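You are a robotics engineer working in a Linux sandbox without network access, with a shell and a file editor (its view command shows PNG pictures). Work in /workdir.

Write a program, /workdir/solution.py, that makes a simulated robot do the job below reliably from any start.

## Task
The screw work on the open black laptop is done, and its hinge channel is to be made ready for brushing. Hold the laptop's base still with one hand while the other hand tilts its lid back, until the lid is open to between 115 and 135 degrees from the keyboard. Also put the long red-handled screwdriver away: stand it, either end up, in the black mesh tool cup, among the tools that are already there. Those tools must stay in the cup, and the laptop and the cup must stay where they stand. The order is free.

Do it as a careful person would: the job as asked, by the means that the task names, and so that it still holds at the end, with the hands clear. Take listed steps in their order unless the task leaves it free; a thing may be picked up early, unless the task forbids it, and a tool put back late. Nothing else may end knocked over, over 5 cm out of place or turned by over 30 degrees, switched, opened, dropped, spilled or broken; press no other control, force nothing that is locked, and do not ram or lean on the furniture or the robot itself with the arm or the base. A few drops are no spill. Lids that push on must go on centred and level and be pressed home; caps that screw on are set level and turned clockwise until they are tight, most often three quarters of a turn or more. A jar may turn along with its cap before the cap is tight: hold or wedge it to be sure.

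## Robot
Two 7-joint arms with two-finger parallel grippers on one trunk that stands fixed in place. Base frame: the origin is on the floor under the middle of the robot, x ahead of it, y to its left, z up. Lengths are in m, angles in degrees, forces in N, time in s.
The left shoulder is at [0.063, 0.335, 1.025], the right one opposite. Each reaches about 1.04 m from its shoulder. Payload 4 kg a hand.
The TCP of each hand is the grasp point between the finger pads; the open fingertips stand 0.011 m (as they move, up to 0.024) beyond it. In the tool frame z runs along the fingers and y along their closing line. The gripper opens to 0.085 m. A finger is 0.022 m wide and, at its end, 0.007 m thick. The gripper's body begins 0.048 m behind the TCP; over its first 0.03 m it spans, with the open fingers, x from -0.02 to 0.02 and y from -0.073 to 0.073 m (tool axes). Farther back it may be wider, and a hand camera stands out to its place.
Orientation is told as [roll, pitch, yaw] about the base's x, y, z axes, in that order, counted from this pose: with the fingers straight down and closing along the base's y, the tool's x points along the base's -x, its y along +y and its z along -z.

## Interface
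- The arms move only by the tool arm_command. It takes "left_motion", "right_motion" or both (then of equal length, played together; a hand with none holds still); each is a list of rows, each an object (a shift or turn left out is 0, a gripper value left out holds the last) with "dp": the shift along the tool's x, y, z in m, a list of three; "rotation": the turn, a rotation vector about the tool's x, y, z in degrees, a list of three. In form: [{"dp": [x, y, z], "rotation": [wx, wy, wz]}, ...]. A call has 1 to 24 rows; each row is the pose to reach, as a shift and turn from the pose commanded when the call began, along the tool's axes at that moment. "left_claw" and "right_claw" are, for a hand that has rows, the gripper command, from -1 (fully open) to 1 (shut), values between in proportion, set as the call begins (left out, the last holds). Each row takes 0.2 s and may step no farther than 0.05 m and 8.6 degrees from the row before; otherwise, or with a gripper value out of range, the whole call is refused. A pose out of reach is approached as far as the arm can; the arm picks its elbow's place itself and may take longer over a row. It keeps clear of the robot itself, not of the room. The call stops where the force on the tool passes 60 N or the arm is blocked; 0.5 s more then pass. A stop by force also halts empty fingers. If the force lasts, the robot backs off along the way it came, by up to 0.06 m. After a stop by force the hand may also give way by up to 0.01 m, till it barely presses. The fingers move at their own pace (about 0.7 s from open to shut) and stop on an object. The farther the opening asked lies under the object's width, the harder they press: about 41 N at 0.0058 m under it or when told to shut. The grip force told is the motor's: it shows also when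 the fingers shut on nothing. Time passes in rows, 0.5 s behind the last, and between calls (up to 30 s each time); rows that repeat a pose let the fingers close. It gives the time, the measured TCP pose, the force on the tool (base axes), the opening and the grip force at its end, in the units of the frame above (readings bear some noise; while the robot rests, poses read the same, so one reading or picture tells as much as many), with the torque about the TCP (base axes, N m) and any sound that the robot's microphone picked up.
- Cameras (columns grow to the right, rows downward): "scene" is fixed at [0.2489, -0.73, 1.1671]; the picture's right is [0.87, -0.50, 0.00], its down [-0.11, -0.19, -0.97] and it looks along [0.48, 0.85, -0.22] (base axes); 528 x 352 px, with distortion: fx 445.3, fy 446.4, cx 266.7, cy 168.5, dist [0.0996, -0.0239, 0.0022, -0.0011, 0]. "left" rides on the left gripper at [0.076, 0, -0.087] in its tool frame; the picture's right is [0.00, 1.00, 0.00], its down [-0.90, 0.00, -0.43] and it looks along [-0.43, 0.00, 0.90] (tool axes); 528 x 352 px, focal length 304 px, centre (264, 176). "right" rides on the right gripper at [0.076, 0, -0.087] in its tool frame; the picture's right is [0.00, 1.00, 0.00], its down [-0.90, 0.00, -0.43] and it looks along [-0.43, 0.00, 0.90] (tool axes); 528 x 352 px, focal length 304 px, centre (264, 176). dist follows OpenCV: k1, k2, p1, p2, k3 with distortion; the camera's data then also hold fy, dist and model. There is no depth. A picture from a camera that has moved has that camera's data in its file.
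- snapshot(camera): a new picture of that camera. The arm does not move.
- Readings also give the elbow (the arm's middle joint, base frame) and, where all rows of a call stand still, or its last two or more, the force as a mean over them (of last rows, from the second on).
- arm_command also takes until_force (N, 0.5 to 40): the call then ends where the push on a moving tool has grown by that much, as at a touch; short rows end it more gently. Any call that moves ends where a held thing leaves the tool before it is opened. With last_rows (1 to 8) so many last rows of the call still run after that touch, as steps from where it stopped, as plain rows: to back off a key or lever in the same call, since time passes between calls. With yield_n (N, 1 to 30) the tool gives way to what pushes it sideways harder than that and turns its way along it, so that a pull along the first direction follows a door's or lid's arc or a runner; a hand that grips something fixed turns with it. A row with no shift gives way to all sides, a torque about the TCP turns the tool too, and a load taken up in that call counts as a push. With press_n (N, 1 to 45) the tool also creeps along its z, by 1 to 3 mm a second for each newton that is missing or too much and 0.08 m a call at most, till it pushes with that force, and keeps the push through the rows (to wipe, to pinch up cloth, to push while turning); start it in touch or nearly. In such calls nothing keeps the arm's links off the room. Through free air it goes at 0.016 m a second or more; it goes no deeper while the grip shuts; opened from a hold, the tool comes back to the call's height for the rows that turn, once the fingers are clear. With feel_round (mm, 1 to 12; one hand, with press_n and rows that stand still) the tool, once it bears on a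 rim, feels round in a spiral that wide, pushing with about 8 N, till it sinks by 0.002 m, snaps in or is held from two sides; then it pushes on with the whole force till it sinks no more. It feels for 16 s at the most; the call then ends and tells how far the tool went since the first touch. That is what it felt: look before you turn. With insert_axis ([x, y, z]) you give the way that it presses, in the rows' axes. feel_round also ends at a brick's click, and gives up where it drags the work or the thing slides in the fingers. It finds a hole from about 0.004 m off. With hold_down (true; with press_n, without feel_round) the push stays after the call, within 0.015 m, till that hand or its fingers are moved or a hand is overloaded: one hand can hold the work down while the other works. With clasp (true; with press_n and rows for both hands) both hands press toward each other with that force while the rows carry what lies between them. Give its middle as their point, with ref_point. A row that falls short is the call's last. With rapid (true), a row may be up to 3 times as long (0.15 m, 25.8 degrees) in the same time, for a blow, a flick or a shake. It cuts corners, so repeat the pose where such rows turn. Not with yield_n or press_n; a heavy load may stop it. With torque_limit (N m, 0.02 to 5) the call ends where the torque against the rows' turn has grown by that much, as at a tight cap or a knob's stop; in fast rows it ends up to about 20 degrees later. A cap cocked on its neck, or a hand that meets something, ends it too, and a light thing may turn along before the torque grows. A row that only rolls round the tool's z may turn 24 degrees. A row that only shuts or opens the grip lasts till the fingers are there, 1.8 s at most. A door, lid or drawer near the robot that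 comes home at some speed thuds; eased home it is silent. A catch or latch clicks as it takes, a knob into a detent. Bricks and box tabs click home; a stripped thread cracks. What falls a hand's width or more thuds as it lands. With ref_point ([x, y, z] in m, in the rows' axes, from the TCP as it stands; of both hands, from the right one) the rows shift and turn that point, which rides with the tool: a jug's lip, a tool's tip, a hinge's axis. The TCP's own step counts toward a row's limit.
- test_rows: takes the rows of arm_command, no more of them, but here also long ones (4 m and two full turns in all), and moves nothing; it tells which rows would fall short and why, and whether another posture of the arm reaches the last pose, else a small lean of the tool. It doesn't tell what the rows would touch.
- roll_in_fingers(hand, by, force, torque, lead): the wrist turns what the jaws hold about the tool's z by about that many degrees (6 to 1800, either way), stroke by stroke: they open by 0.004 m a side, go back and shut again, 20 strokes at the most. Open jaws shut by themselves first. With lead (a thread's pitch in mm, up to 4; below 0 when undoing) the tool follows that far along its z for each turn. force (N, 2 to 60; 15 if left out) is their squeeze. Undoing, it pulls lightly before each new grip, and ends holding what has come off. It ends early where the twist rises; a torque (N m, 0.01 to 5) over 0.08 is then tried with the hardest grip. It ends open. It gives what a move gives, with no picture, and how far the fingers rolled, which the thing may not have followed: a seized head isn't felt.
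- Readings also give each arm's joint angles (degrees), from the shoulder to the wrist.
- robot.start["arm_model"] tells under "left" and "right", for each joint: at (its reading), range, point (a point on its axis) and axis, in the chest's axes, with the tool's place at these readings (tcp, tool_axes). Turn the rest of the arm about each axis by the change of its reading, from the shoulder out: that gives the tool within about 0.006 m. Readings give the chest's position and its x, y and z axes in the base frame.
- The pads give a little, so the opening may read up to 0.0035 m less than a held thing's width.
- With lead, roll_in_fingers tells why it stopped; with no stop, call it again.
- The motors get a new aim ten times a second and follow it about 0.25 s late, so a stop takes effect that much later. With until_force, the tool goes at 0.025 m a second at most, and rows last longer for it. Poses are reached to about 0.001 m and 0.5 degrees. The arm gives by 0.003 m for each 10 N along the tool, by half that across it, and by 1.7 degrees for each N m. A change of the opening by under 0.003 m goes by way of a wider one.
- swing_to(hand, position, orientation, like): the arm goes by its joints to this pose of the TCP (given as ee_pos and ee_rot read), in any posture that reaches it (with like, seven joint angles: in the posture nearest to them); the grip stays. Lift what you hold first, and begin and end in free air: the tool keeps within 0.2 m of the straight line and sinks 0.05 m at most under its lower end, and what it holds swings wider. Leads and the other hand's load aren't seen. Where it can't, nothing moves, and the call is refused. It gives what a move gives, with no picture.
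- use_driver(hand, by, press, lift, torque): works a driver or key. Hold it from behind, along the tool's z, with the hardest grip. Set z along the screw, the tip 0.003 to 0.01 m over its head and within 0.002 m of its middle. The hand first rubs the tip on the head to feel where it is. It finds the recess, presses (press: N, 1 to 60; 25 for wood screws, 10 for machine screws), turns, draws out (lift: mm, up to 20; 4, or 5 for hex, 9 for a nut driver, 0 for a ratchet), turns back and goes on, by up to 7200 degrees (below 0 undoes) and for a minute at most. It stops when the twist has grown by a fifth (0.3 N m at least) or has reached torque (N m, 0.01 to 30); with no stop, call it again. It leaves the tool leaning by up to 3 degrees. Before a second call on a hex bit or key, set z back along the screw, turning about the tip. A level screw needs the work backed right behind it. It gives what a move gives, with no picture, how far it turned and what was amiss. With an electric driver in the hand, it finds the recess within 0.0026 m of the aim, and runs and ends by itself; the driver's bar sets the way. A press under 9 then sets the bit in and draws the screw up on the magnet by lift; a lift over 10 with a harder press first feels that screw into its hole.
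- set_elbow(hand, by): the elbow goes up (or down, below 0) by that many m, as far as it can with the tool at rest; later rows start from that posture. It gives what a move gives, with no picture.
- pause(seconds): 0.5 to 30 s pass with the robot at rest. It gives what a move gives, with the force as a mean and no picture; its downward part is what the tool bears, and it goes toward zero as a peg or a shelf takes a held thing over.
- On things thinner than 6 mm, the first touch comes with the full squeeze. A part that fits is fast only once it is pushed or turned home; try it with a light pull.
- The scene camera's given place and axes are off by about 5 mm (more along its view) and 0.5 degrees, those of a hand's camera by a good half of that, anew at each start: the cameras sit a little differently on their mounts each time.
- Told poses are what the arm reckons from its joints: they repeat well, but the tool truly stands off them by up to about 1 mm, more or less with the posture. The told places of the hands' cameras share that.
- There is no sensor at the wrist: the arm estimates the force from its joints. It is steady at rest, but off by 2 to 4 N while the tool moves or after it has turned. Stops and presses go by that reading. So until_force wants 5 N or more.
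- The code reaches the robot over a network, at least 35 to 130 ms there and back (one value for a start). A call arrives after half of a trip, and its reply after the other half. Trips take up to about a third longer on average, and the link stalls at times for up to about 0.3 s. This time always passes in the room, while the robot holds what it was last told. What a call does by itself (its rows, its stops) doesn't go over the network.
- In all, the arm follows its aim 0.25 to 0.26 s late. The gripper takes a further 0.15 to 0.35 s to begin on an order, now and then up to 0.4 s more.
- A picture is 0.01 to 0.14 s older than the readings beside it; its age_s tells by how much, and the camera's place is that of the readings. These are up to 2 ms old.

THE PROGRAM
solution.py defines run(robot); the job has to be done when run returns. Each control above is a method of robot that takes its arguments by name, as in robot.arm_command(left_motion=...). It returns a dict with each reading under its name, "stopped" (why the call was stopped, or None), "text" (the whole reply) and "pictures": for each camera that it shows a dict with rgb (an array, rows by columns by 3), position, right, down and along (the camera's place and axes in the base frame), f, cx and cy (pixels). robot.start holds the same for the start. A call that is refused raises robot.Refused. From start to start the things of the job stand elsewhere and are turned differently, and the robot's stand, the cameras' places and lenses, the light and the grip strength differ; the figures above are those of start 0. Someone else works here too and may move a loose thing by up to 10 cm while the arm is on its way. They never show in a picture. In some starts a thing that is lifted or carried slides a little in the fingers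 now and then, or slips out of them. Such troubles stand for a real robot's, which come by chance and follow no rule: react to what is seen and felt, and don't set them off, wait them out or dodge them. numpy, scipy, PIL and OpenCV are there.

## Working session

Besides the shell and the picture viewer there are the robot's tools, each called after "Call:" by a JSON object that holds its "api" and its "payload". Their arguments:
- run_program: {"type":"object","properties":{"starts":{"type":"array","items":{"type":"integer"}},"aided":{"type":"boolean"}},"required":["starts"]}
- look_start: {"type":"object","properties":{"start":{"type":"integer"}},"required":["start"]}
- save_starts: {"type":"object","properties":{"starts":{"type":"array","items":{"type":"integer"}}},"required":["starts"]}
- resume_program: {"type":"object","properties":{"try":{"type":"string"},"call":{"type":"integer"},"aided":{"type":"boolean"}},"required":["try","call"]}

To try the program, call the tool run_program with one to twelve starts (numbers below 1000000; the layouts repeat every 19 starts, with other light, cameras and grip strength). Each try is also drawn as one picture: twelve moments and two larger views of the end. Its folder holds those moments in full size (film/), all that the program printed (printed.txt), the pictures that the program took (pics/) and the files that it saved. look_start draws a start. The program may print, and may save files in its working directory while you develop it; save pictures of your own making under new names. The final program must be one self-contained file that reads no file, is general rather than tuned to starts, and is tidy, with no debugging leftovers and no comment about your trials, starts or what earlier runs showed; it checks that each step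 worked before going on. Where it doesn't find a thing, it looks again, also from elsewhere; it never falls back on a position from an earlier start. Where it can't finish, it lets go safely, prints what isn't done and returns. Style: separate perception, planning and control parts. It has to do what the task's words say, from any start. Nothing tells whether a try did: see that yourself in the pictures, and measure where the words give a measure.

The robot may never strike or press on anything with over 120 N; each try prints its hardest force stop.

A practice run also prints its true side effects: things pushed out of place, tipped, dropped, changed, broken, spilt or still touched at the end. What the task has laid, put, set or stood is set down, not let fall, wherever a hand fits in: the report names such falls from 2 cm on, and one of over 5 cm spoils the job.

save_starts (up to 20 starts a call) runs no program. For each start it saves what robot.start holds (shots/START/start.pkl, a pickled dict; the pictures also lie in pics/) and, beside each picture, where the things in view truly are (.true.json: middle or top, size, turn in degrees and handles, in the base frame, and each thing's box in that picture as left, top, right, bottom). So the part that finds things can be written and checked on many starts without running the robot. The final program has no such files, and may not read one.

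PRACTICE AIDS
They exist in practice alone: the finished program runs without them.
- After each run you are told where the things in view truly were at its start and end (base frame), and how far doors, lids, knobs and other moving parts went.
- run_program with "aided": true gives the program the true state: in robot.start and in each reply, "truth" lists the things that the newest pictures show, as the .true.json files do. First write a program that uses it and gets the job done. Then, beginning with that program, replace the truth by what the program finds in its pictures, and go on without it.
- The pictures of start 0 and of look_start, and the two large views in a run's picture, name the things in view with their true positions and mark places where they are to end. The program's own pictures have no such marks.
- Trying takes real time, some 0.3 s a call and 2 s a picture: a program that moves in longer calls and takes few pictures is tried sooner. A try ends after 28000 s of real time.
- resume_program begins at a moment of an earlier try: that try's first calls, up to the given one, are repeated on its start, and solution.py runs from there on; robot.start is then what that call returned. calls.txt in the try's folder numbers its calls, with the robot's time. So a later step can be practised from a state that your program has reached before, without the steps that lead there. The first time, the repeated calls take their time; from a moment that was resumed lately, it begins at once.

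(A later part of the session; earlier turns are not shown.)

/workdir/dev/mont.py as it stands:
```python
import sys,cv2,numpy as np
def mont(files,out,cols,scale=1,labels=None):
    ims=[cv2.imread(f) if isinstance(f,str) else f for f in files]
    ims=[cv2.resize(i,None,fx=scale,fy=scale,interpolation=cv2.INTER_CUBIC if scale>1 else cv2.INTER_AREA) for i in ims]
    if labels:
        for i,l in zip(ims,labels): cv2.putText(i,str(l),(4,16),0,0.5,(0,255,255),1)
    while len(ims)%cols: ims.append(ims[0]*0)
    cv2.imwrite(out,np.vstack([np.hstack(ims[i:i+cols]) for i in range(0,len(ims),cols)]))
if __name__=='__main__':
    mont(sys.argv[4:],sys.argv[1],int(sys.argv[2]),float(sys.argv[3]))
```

Call:
{"api": "run_program", "payload": {"starts": [0], "aided": true}}

```text
start 0: the program ran to its end; ended at 96 s after 54 calls; force stops 0; side effects: none; picture: runs/003_start0/film.png
truly, at the start (base frame, m): open laptop middle [0.68, 0.126, 0.779], turned -91.0 degrees; laptop lid middle [0.783, 0.123, 0.898], turned to 85.0 degrees (shut 0.0, open 135.0); red screwdriver middle [0.643, -0.13, 0.78], turned -90.0 degrees; mesh tool cup middle [0.69, -0.27, 0.82], turned -90.0 degrees; black screwdriver middle [0.681, -0.248, 0.854], turned -87.0 degrees; long nose pliers middle [0.66, -0.271, 0.85], turned -88.0 degrees; orange screwdriver middle [0.686, -0.261, 0.838], turned -89.0 degrees; teal precision screwdriver middle [0.684, -0.286, 0.84], turned -98.0 degrees; teal precision screwdriver middle [0.683, -0.271, 0.833], turned -88.0 degrees; grey precision screwdriver middle [0.7, -0.263, 0.83], turned -143.0 degrees; wad of old tape middle [0.619, -0.311, 0.775]
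truly, at the end (base frame, m): open laptop middle [0.681, 0.127, 0.779], turned -91.0 degrees; laptop lid middle [0.853, 0.121, 0.877], turned to 124.2 degrees (shut 0.0, open 135.0); red screwdriver middle [0.716, -0.241, 0.875], turned -9.0 degrees; mesh tool cup middle [0.69, -0.27, 0.82], turned -90.0 degrees; black screwdriver middle [0.682, -0.249, 0.854], turned -79.0 degrees; orange screwdriver middle [0.687, -0.26, 0.837], turned -87.0 degrees; long nose pliers middle [0.66, -0.271, 0.85], turned -88.0 degrees; teal precision screwdriver middle [0.684, -0.287, 0.84], turned -98.0 degrees; teal precision screwdriver middle [0.683, -0.27, 0.834], turned -87.0 degrees; grey precision screwdriver middle [0.702, -0.265, 0.832], turned -146.0 degrees; right arrow key middle [0.647, 0.005, 0.787], slid to -0.0 (shut 0.0, open 0.001); page down key middle [0.66, 0.005, 0.787], slid to -0.0 (shut 0.0, open 0.001); down arrow key middle [0.648, 0.026, 0.787], slid to -0.0 (shut 0.0, open 0.001); wad of old tape middle [0.619, -0.311, 0.775]; up arrow key middle [0.66, 0.025, 0.787], slid to -0.0 (shut 0.0, open 0.001); right shift key middle [0.675, 0.019, 0.787], slid to -0.0 (shut 0.0, open 0.001)
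truly, parts that move: laptop lid turns from 0 (shut) to 135 (open) degrees: 85 at the start, 85 to 124.2 on the way, 124.2 at the end; right arrow key slides from 0 (shut) to 1 (open) mm: -0 at the start, -0 to -0 on the way, -0 at the end; page down key slides from 0 (shut) to 1 (open) mm: -0 at the start, -0 to -0 on the way, -0 at the end; down arrow key slides from 0 (shut) to 1 (open) mm: -0 at the start, -0 to -0 on the way, -0 at the end; up arrow key slides from 0 (shut) to 1 (open) mm: -0 at the start, -0 to -0 on the way, -0 at the end; right shift key slides from 0 (shut) to 1 (open) mm: -0 at the start, -0 to -0 on the way, -0 at the end; right click key slides from 0 (shut) to 1 (open) mm: -0 at the start, -0 to -0 on the way, -0 at the end; touchpad slides from 0 (shut) to 1 (open) mm: -0 at the start, -0 to -0 on the way, -0 at the end
one [0.7014, -0.1304, 0.8261] F [1.1, -2.1, -0.5] w 0.0512 0.1 q [15, 62, -6, 45, 5, 74, -19]
down right 61.1 None [0.7021, -0.1305, 0.7968] F [-1.3, 0.4, 0.5] w 0.0512 0.1 q [16, 64, -5, 46, 6, 70, -20]
shut right 62.9 None [0.7022, -0.1305, 0.7972] F [-1.1, 0.6, -0.6] w 0.0224 41.0 q [16, 64, -5, 46, 6, 70, -20]
shut right 64.1 None [0.7022, -0.1305, 0.7972] F [-1.0, 1.0, -0.6] w 0.0224 40.8 q [16, 64, -5, 46, 6, 70, -20]
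tip [-0.162   0.      0.0165]
lift right 65.9 None [0.7013, -0.1301, 0.8758] F [-0.1, 1.1, -1.4] w 0.0224 41.4 q [16, 60, -6, 40, 5, 81, -19]
up right 68.2 None [0.6997, -0.1298, 1.0203] F [-0.3, 1.6, -1.5] w 0.0224 41.1 q [17, 65, -4, 1, 4, 114, -17]
pre right 72.9 None [0.7184, -0.2249, 1.0811] F [1.4, 4.3, -1.8] w 0.0224 40.5 q [-34, 70, -60, 46, -24, 79, 94]
 left 75.5 None [0.5485, -0.1432, 1.0168] F [-3.7, 0.7, -2.4] w 0.0853 0.1 q [62, 42, 23, 122, -1, -65, -15]
in right 78.7 None [0.7174, -0.2381, 1.0226] F [0.2, 1.3, -0.9] w 0.0224 40.3 q [-36, 74, -59, 48, -23, 78, 99]
in right 84.2 None [0.7158, -0.2529, 0.953] F [1.0, -0.6, 0.1] w 0.0224 40.4 q [-37, 80, -57, 49, -21, 77, 105]
in right 84.9 None [0.716, -0.2529, 0.9494] F [-2.0, -0.6, 0.2] w 0.0224 40.7 q [-36, 81, -57, 48, -21, 78, 105]
in right 88.5 stopped in row 15 (right hand): the force on the tool changed by as much as was asked; the commanded pose now lies on the row's line, as far along as the tool got [0.7156, -0.2565, 0.9371] F [0.1, -2.5, 1.0] w 0.0224 40.6 q [-36, 82, -57, 48, -21, 78, 106]
time: 88.5
left_ee_pos: [0.5486, -0.143, 1.0165]
left_ee_rot: [-2.4, 84.5, 135.6]
left_ft_force: [-2.1, 0.6, -1.3]
left_wrist_torque: [-0.15, -0.14, 0.19]
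left_width: 0.0853
left_finger_force: 0.1
lef
tip at [ 0.0240424  -0.00397302  0.00520955]
open right 90.5 None [0.7155, -0.2565, 0.9371] F [0.1, -2.1, -0.7] w 0.0335 0.2 q [-36, 82, -57, 48, -21, 78, 106]
open right 92.3 None [0.7155, -0.2566, 0.9372] F [1.3, -1.7, 0.0] w 0.0468 0.1 q [-36, 82, -57, 48, -21, 78, 106]
 right 94.3 None [0.7109, -0.3152, 0.9495] F [1.0, -1.8, -2.9] w 0.0468 0.1 q [-38, 82, -56, 40, -20, 87, 104]
 right 95.8 None [0.7102, -0.3142, 1.0996] F [-0.1, -1.9, -0.5] w 0.0853 0.1 q [-37, 71, -58, 34, -24, 93, 92]
[{'name': 'red screwdriver', 'centre': [0.716, -0.241, 0.875], 'size': [0.022, 0.019, 0.207], 'yaw': -9.0, 'tilt': 26, 'foot_top_z': [0.777, 0.973]}, {'name': 'mesh tool cup', 'centre': [0.69, -0.27, 0.82], 'size': [0.088, 0.088, 0.101], 'yaw': -90.0, 'tilt': 0, 'foot_top_z': [0.77, 0.871]}]
```

```bash
cd /workdir; R=runs/003_start0; grep -v -E '^(left|right|chest|time)' $R/printed.txt | head -24 | cut -c1-330; ls $R/pics/*.png | xargs -n1 basename | tr '\n' ' '; P=$R/pics; python3 dev/mont.py dev/a.png 3 1 $(ls $P/*.png | tail -n +5)
```

```text
swing right 9.5 None [0.5386, -0.1931, 1.1554] F [-0.9, -3.6, -0.2] w 0.0853 0.0 q [10, 2, -12, 95, 14, 49, -30]
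swing left 17.9 None [0.5975, 0.126, 1.1243] F [9.2, -5.7, 7.0] w 0.0853 0.0 q [84, 24, 78, 93, -20, 42, -6]
above left 19.4 None [0.712, 0.1659, 1.0501] F [8.3, -7.9, 8.6] w 0.0 32.5 q [54, 32, 53, 92, -34, 25, 10]
over right 21.6 None [0.5987, 0.033, 1.0142] F [-0.8, -2.7, -0.6] w 0.0 31.9 q [22, 36, -22, 67, 16, 59, -9]
near right 23.1 None [0.6006, 0.0329, 0.8448] F [-0.8, -3.2, 1.2] w 0.0 31.7 q [25, 46, -16, 82, 20, 34, -14]
 right 24.6 None [0.6001, 0.0329, 0.8262] F [-2.8, -2.7, 0.9] w 0.0 31.5 q [25, 47, -15, 83, 21, 32, -15]
touch right 28.6 stopped in row 17 (right hand): the force on the tool changed by as much as was asked; the commanded pose now lies on the row's line, as far along as the tool got [0.599, 0.0324, 0.8145] F [0.6, -0.6, 1.5] w 0.0 31.6 q [26, 48, -14, 84, 21, 30, -15]
stopped in row 17 (right hand): the force on the tool changed by as much as was asked; the commanded pose now lies on the row's line, as far along as the tool got
press right 30.1 None [0.5993, 0.0326, 0.8144] F [-4.1, -5.1, 15.8] w 0.0 30.8 q [26, 48, -14, 84, 21, 30, -16]
front left 31.1 None [0.7129, 0.1645, 0.9898] F [7.5, -5.5, 8.9] w 0.0 32.7 q [48, 34, 42, 97, -39, 14, 16]
push80 left 34.5 None [0.7299, 0.1659, 0.9919] F [-0.9, -0.9, 0.5] w 0.0 33.3 q [46, 36, 43, 93, -39, 17, 15]
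  hold right 34.5 None [0.5994, 0.0326, 0.8144] F [-4.9, -3.8, 14.6] w 0.0 30.9 q [26, 48, -14, 84, 21, 30, -16]
push95 left 37.9 None [0.7808, 0.1641, 0.9963] F [-0.7, 0.4, -1.3] w 0.0 33.4 q [42, 41, 42, 83, -39, 22, 14]
  hold right 37.9 None [0.5994, 0.0327, 0.8144] F [-3.8, -3.9, 14.5] w 0.0 30.3 q [26, 48, -14, 84, 21, 30, -16]
push110 left 41.2 None [0.8313, 0.1634, 0.9842] F [0.8, 0.8, 2.0] w 0.0 31.2 q [37, 48, 42, 72, -43, 27, 14]
  hold right 41.2 None [0.5995, 0.0327, 0.8144] F [-3.8, -3.7, 15.2] w 0.0 31.0 q [26, 48, -14, 84, 21, 30, -16]
push125 left 44.6 None [0.8767, 0.1626, 0.9605] F [-2.0, 1.1, 0.5] w 0.0 31.1 q [33, 55, 43, 60, -42, 31, 10]
  hold right 44.6 None [0.5995, 0.0327, 0.8144] F [-5.0, -4.1, 14.9] w 0.0 31.5 q [26, 48, -14, 84, 21, 30, -16]
[{'name': 'open laptop', 'centre': [0.681, 0.126, 0.779], 'size': [0.303, 0.206, 0.018], 'yaw': -91.0, 'tilt': 0, 'foot_top_z': [0.77, 0.788]}, {'name': 'laptop lid', 'centre': [0.853, 0.121, 0.877], 'handles': [[0.908, 0.122, 0.96]], 'moves': 'turns', 'axis': [0.02, 1.0, 0.0], 'pivot': [0.788, 0.124, 0.79], 'now': 124.1, 'shut_
 left 47.0 None [0.8422, 0.1639, 0.9798] F [-0.6, 0.3, -1.8] w 0.0 32.4 q [36, 50, 42, 69, -41, 28, 12]
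 left 49.3 None [0.5961, 0.1266, 1.124] F [-0.5, 1.5, -1.4] w 0.0853 0.0 q [83, 22, 75, 93, -17, 42, -8]
 right 50.5 None [0.5996, 0.0321, 0.8343] F [1.2, 0.5, -1.5] w 0.0 31.6 q [25, 47, -16, 83, 20, 33, -14]
 right 52.0 None [0.6014, 0.0245, 1.0004] F [6.9, -5.7, -17.3] w 0.0853 0.1 q [22, 37, -20, 68, 14, 59, -8]
 right 54.5 None [0.6595, -0.2614, 1.0016] F [0.2, -0.3, -0.1] w 0.0853 0.1 q [2, 25, -8, 89, 11, 39, -16]
000_left.png 000_right.png 000_scene.png 003_right.png 006_left.png 011_scene.png 023_scene.png 029_left.png 031_right.png 034_right.png 041_right.png 043_right.png 049_left.png 050_right.png 051_scene.png 053_left.png 058_left.png 061_left.png 064_left.png 067_left.png 068_scene.png 
```

View /workdir/dev/a.png

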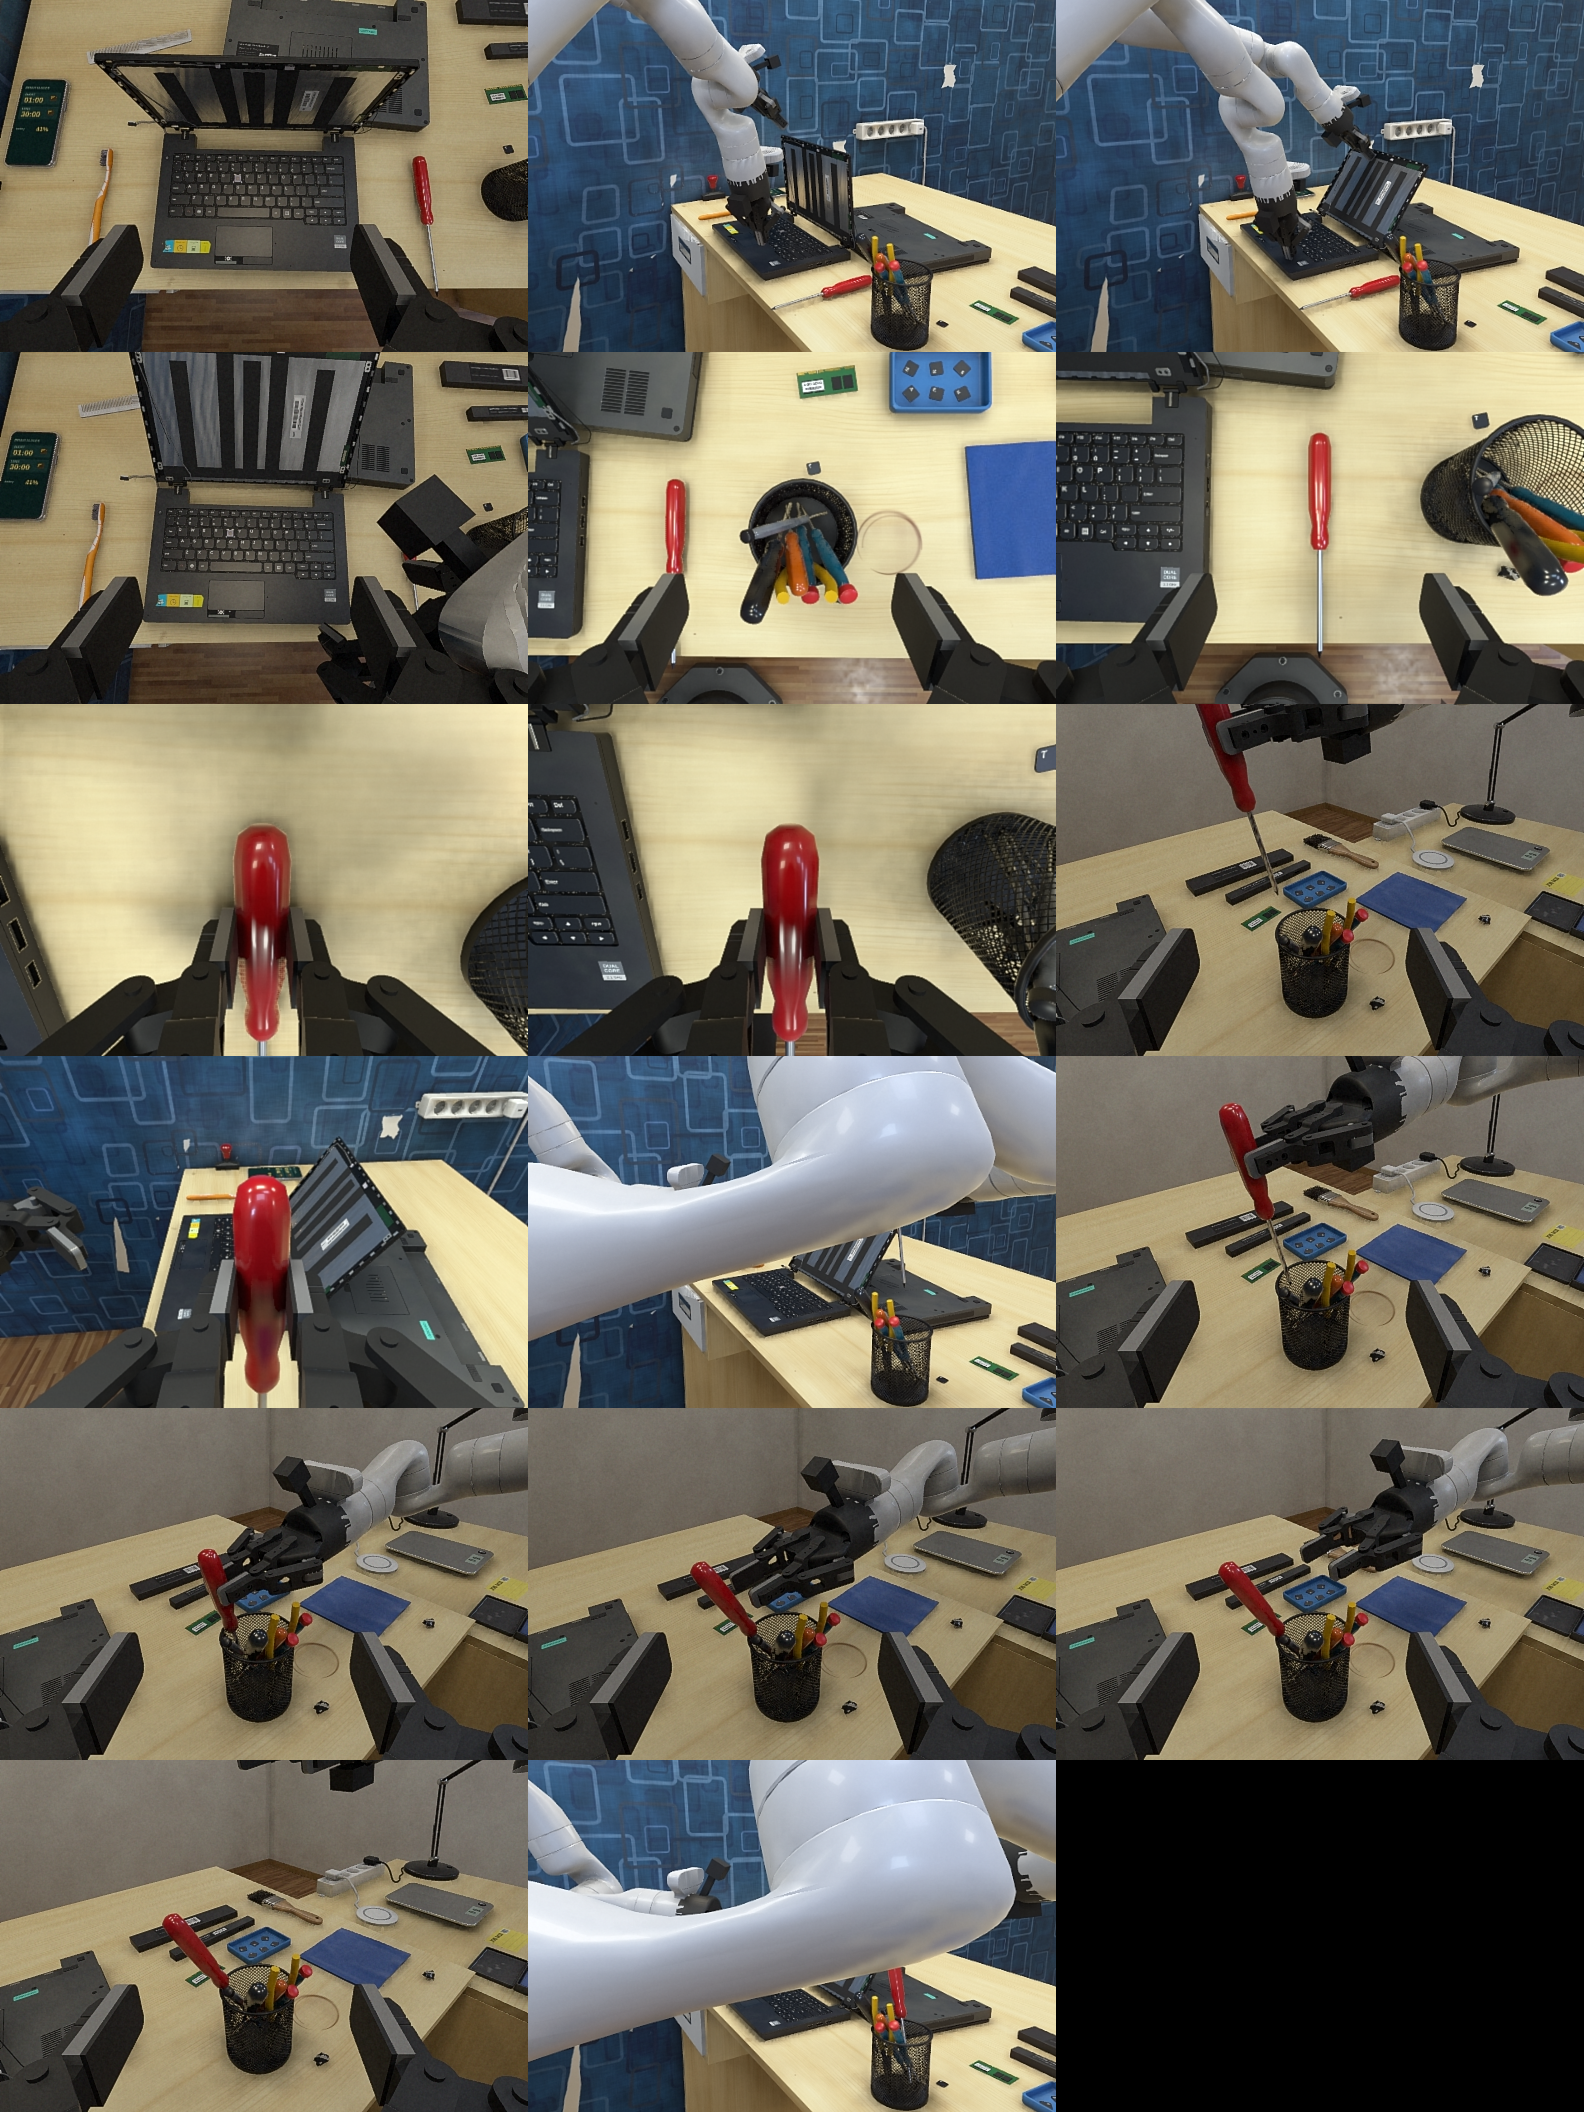

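Call:
{"api": "save_starts", "payload": {"starts": [19,20,21,22,23,24,25,26,27,28,29,30,31,32,33,34,35,36,37,38]}}

```text
shots/19: start.pkl, pics/000_scene.true.json, pics/000_right.true.json, pics/000_left.true.json
shots/20: start.pkl, pics/000_scene.true.json, pics/000_right.true.json, pics/000_left.true.json
shots/21: start.pkl, pics/000_scene.true.json, pics/000_right.true.json, pics/000_left.true.json
shots/22: start.pkl, pics/000_scene.true.json, pics/000_right.true.json, pics/000_left.true.json
shots/23: start.pkl, pics/000_scene.true.json, pics/000_right.true.json, pics/000_left.true.json
shots/24: start.pkl, pics/000_scene.true.json, pics/000_right.true.json, pics/000_left.true.json
shots/25: start.pkl, pics/000_scene.true.json, pics/000_right.true.json, pics/000_left.true.json
shots/26: start.pkl, pics/000_scene.true.json, pics/000_right.true.json, pics/000_left.true.json
shots/27: start.pkl, pics/000_scene.true.json, pics/000_right.true.json, pics/000_left.true.json
shots/28: start.pkl, pics/000_scene.true.json, pics/000_right.true.json, pics/000_left.true.json
shots/29: start.pkl, pics/000_scene.true.json, pics/000_right.true.json, pics/000_left.true.json
shots/30: start.pkl, pics/000_scene.true.json, pics/000_right.true.json, pics/000_left.true.json
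shots/31: start.pkl, pics/000_scene.true.json, pics/000_right.true.json, pics/000_left.true.json
shots/32: start.pkl, pics/000_scene.true.json, pics/000_right.true.json, pics/000_left.true.json
shots/33: start.pkl, pics/000_scene.true.json, pics/000_right.true.json, pics/000_left.true.json
shots/34: start.pkl, pics/000_scene.true.json, pics/000_right.true.json, pics/000_left.true.json
shots/35: start.pkl, pics/000_scene.true.json, pics/000_right.true.json, pics/000_left.true.json
shots/36: start.pkl, pics/000_scene.true.json, pics/000_right.true.json, pics/000_left.true.json
shots/37: start.pkl, pics/000_scene.true.json, pics/000_right.true.json, pics/000_left.true.json
shots/38: start.pkl, pics/000_scene.true.json, pics/000_right.true.json, pics/000_left.true.json
```

```bash
cd /workdir; cp solution.py dev/aided1.py; cat > dev/f1.py <<'E'
import cv2,numpy as np,sys
sys.path.insert(0,'dev')
from mont import mont
im=cv2.imread('runs/002_start0/pics/009_right.png')
c=cv2.resize(im[200:352,60:468],None,fx=4,fy=4,interpolation=cv2.INTER_CUBIC)
c=(255*(c/255.)**0.7).astype(np.uint8)
for u in range(60,468,10):
    c[::6,(u-60)*4]=(0,255,0)
    if u%20==0: cv2.putText(c,str(u),((u-60)*4,10),0,0.4,(255,0,255),1)
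for v in range(200,352,10):
    c[(v-200)*4,::6]=(0,255,0); cv2.putText(c,str(v),(0,(v-200)*4),0,0.4,(255,0,255),1)
cv2.imwrite('dev/a.png',c)
mont([f'shots/{s}/pics/000_{c}.png' for s in range(19,39) for c in (['right'] if s%2 else ['left'])],'dev/b.png',5,0.6)
E
python3 dev/f1.py
```

```text
(no output)
```

View /workdir/dev/a.png

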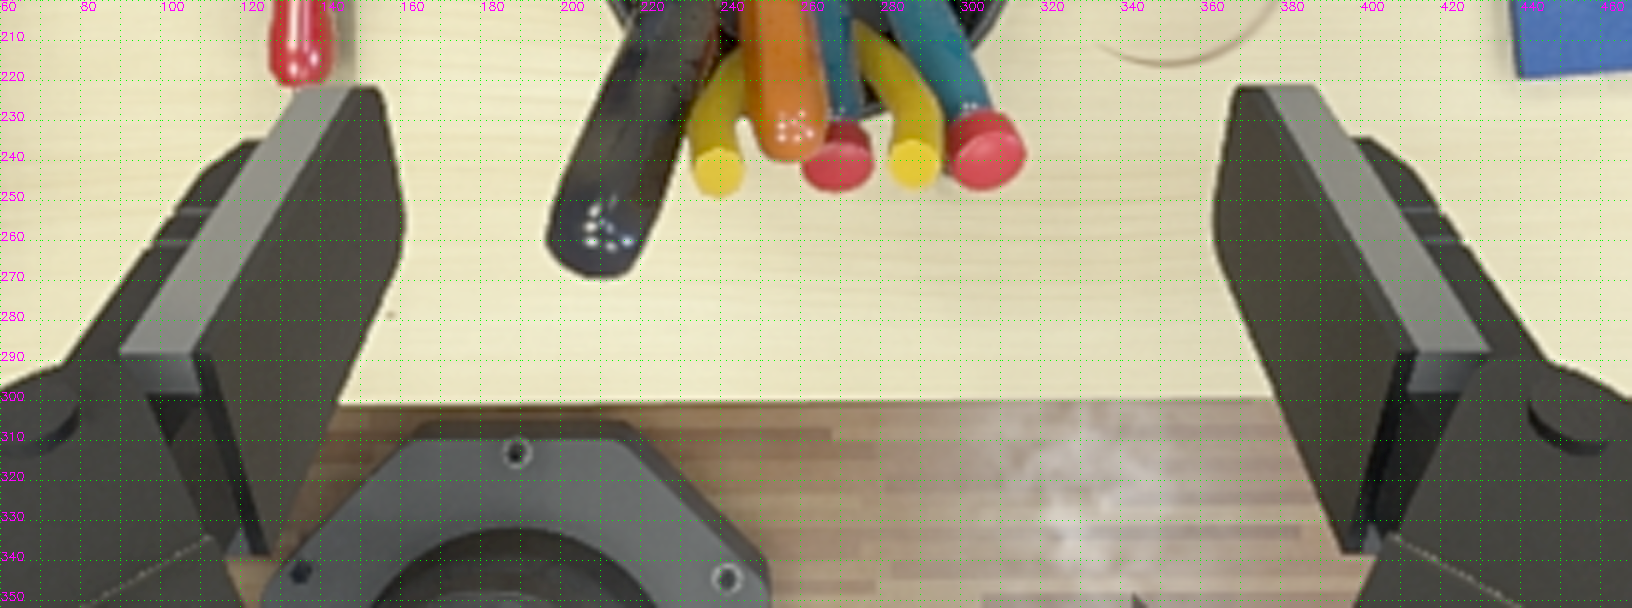

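View /workdir/dev/b.png

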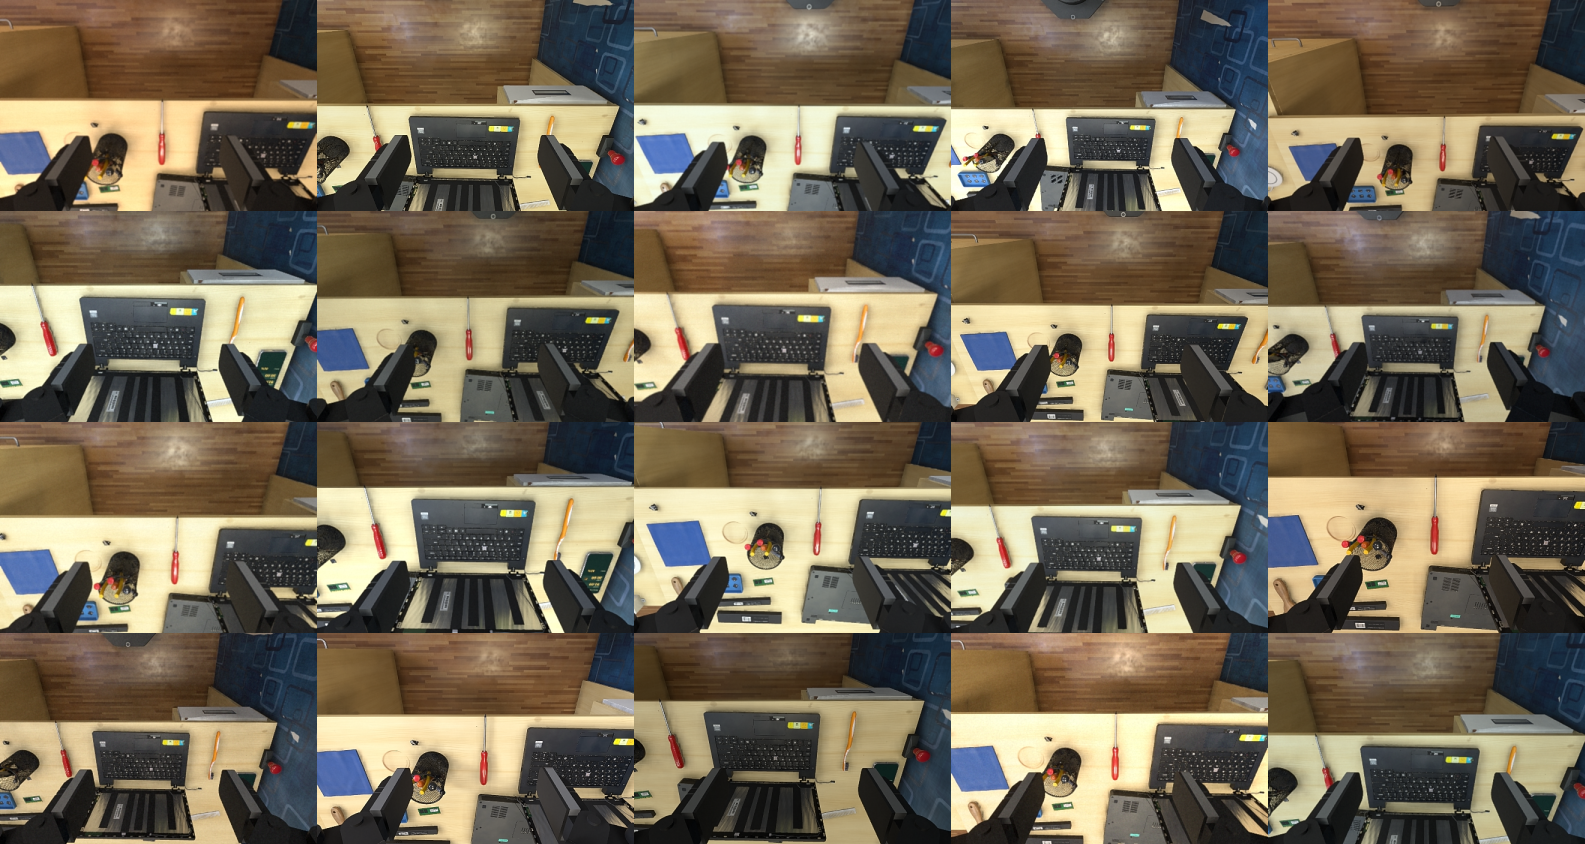

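```bash
cd /workdir; cat > dev/f2.py <<'E'
import numpy as np
C=np.array([0.076,0,-0.087]); r=np.array([0,1,0.]); d=np.array([-0.9031,0,-0.4295]); a=np.array([-0.4295,0,0.9031])
def bp(u,v,ax,val):
    ray=a+r*(u-264)/303.9+d*(v-176)/303.9
    return np.round(C+ray*(val-C[ax])/ray[ax],4).tolist()
# half widths from the two fingers, centre column 262.2
c=264
print('pad',[bp(c+127,221.6,0,0.011),bp(c+107.3,221.6,0,0.011),bp(c+101.2,250,1,.0426),bp(c+101.2,259,1,.0426),bp(c+102.7,266,1,.0426),bp(c+134.5,338.5,1,.0426),bp(c+171,288,0,.011)])
print('bone',[bp(c+135,234.5,0,.007),bp(c+142,235,0,.007),bp(c+151.5,243,0,.007),bp(c+185.5,291,0,.007),bp(c+150,335,0,-.007),bp(c+125,260,0,0)])
print('link',[bp(c+185.5,291,0,.012),bp(c+235,315,0,.012),bp(c+300,330,0,.012),bp(c+300,400,0,0),bp(c+125,400,0,-.012),bp(c+146,340,0,-.012),bp(c+160,290,0,.007)])
E
python3 dev/f2.py
```

```text
pad [[0.011, 0.0481, 0.0095], [0.011, 0.0406, 0.0095], [-0.0071, 0.0426, 0.0152], [-0.0105, 0.0426, 0.0135], [-0.0119, 0.0426, 0.0108], [-0.0118, 0.0426, -0.0222], [0.011, 0.048, -0.0235]]
bone [[0.007, 0.0508, 0.0068], [0.007, 0.0533, 0.0065], [0.007, 0.0547, 0.0017], [0.007, 0.0546, -0.0207], [-0.007, 0.0454, -0.0246], [0.0, 0.046, 0.0008]]
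link [[0.012, 0.0507, -0.0255], [0.012, 0.0587, -0.0333], [0.012, 0.0712, -0.0376], [0.0, 0.0685, -0.0463], [-0.012, 0.0331, -0.0399], [-0.012, 0.0461, -0.0226], [0.007, 0.0473, -0.0204]]
```

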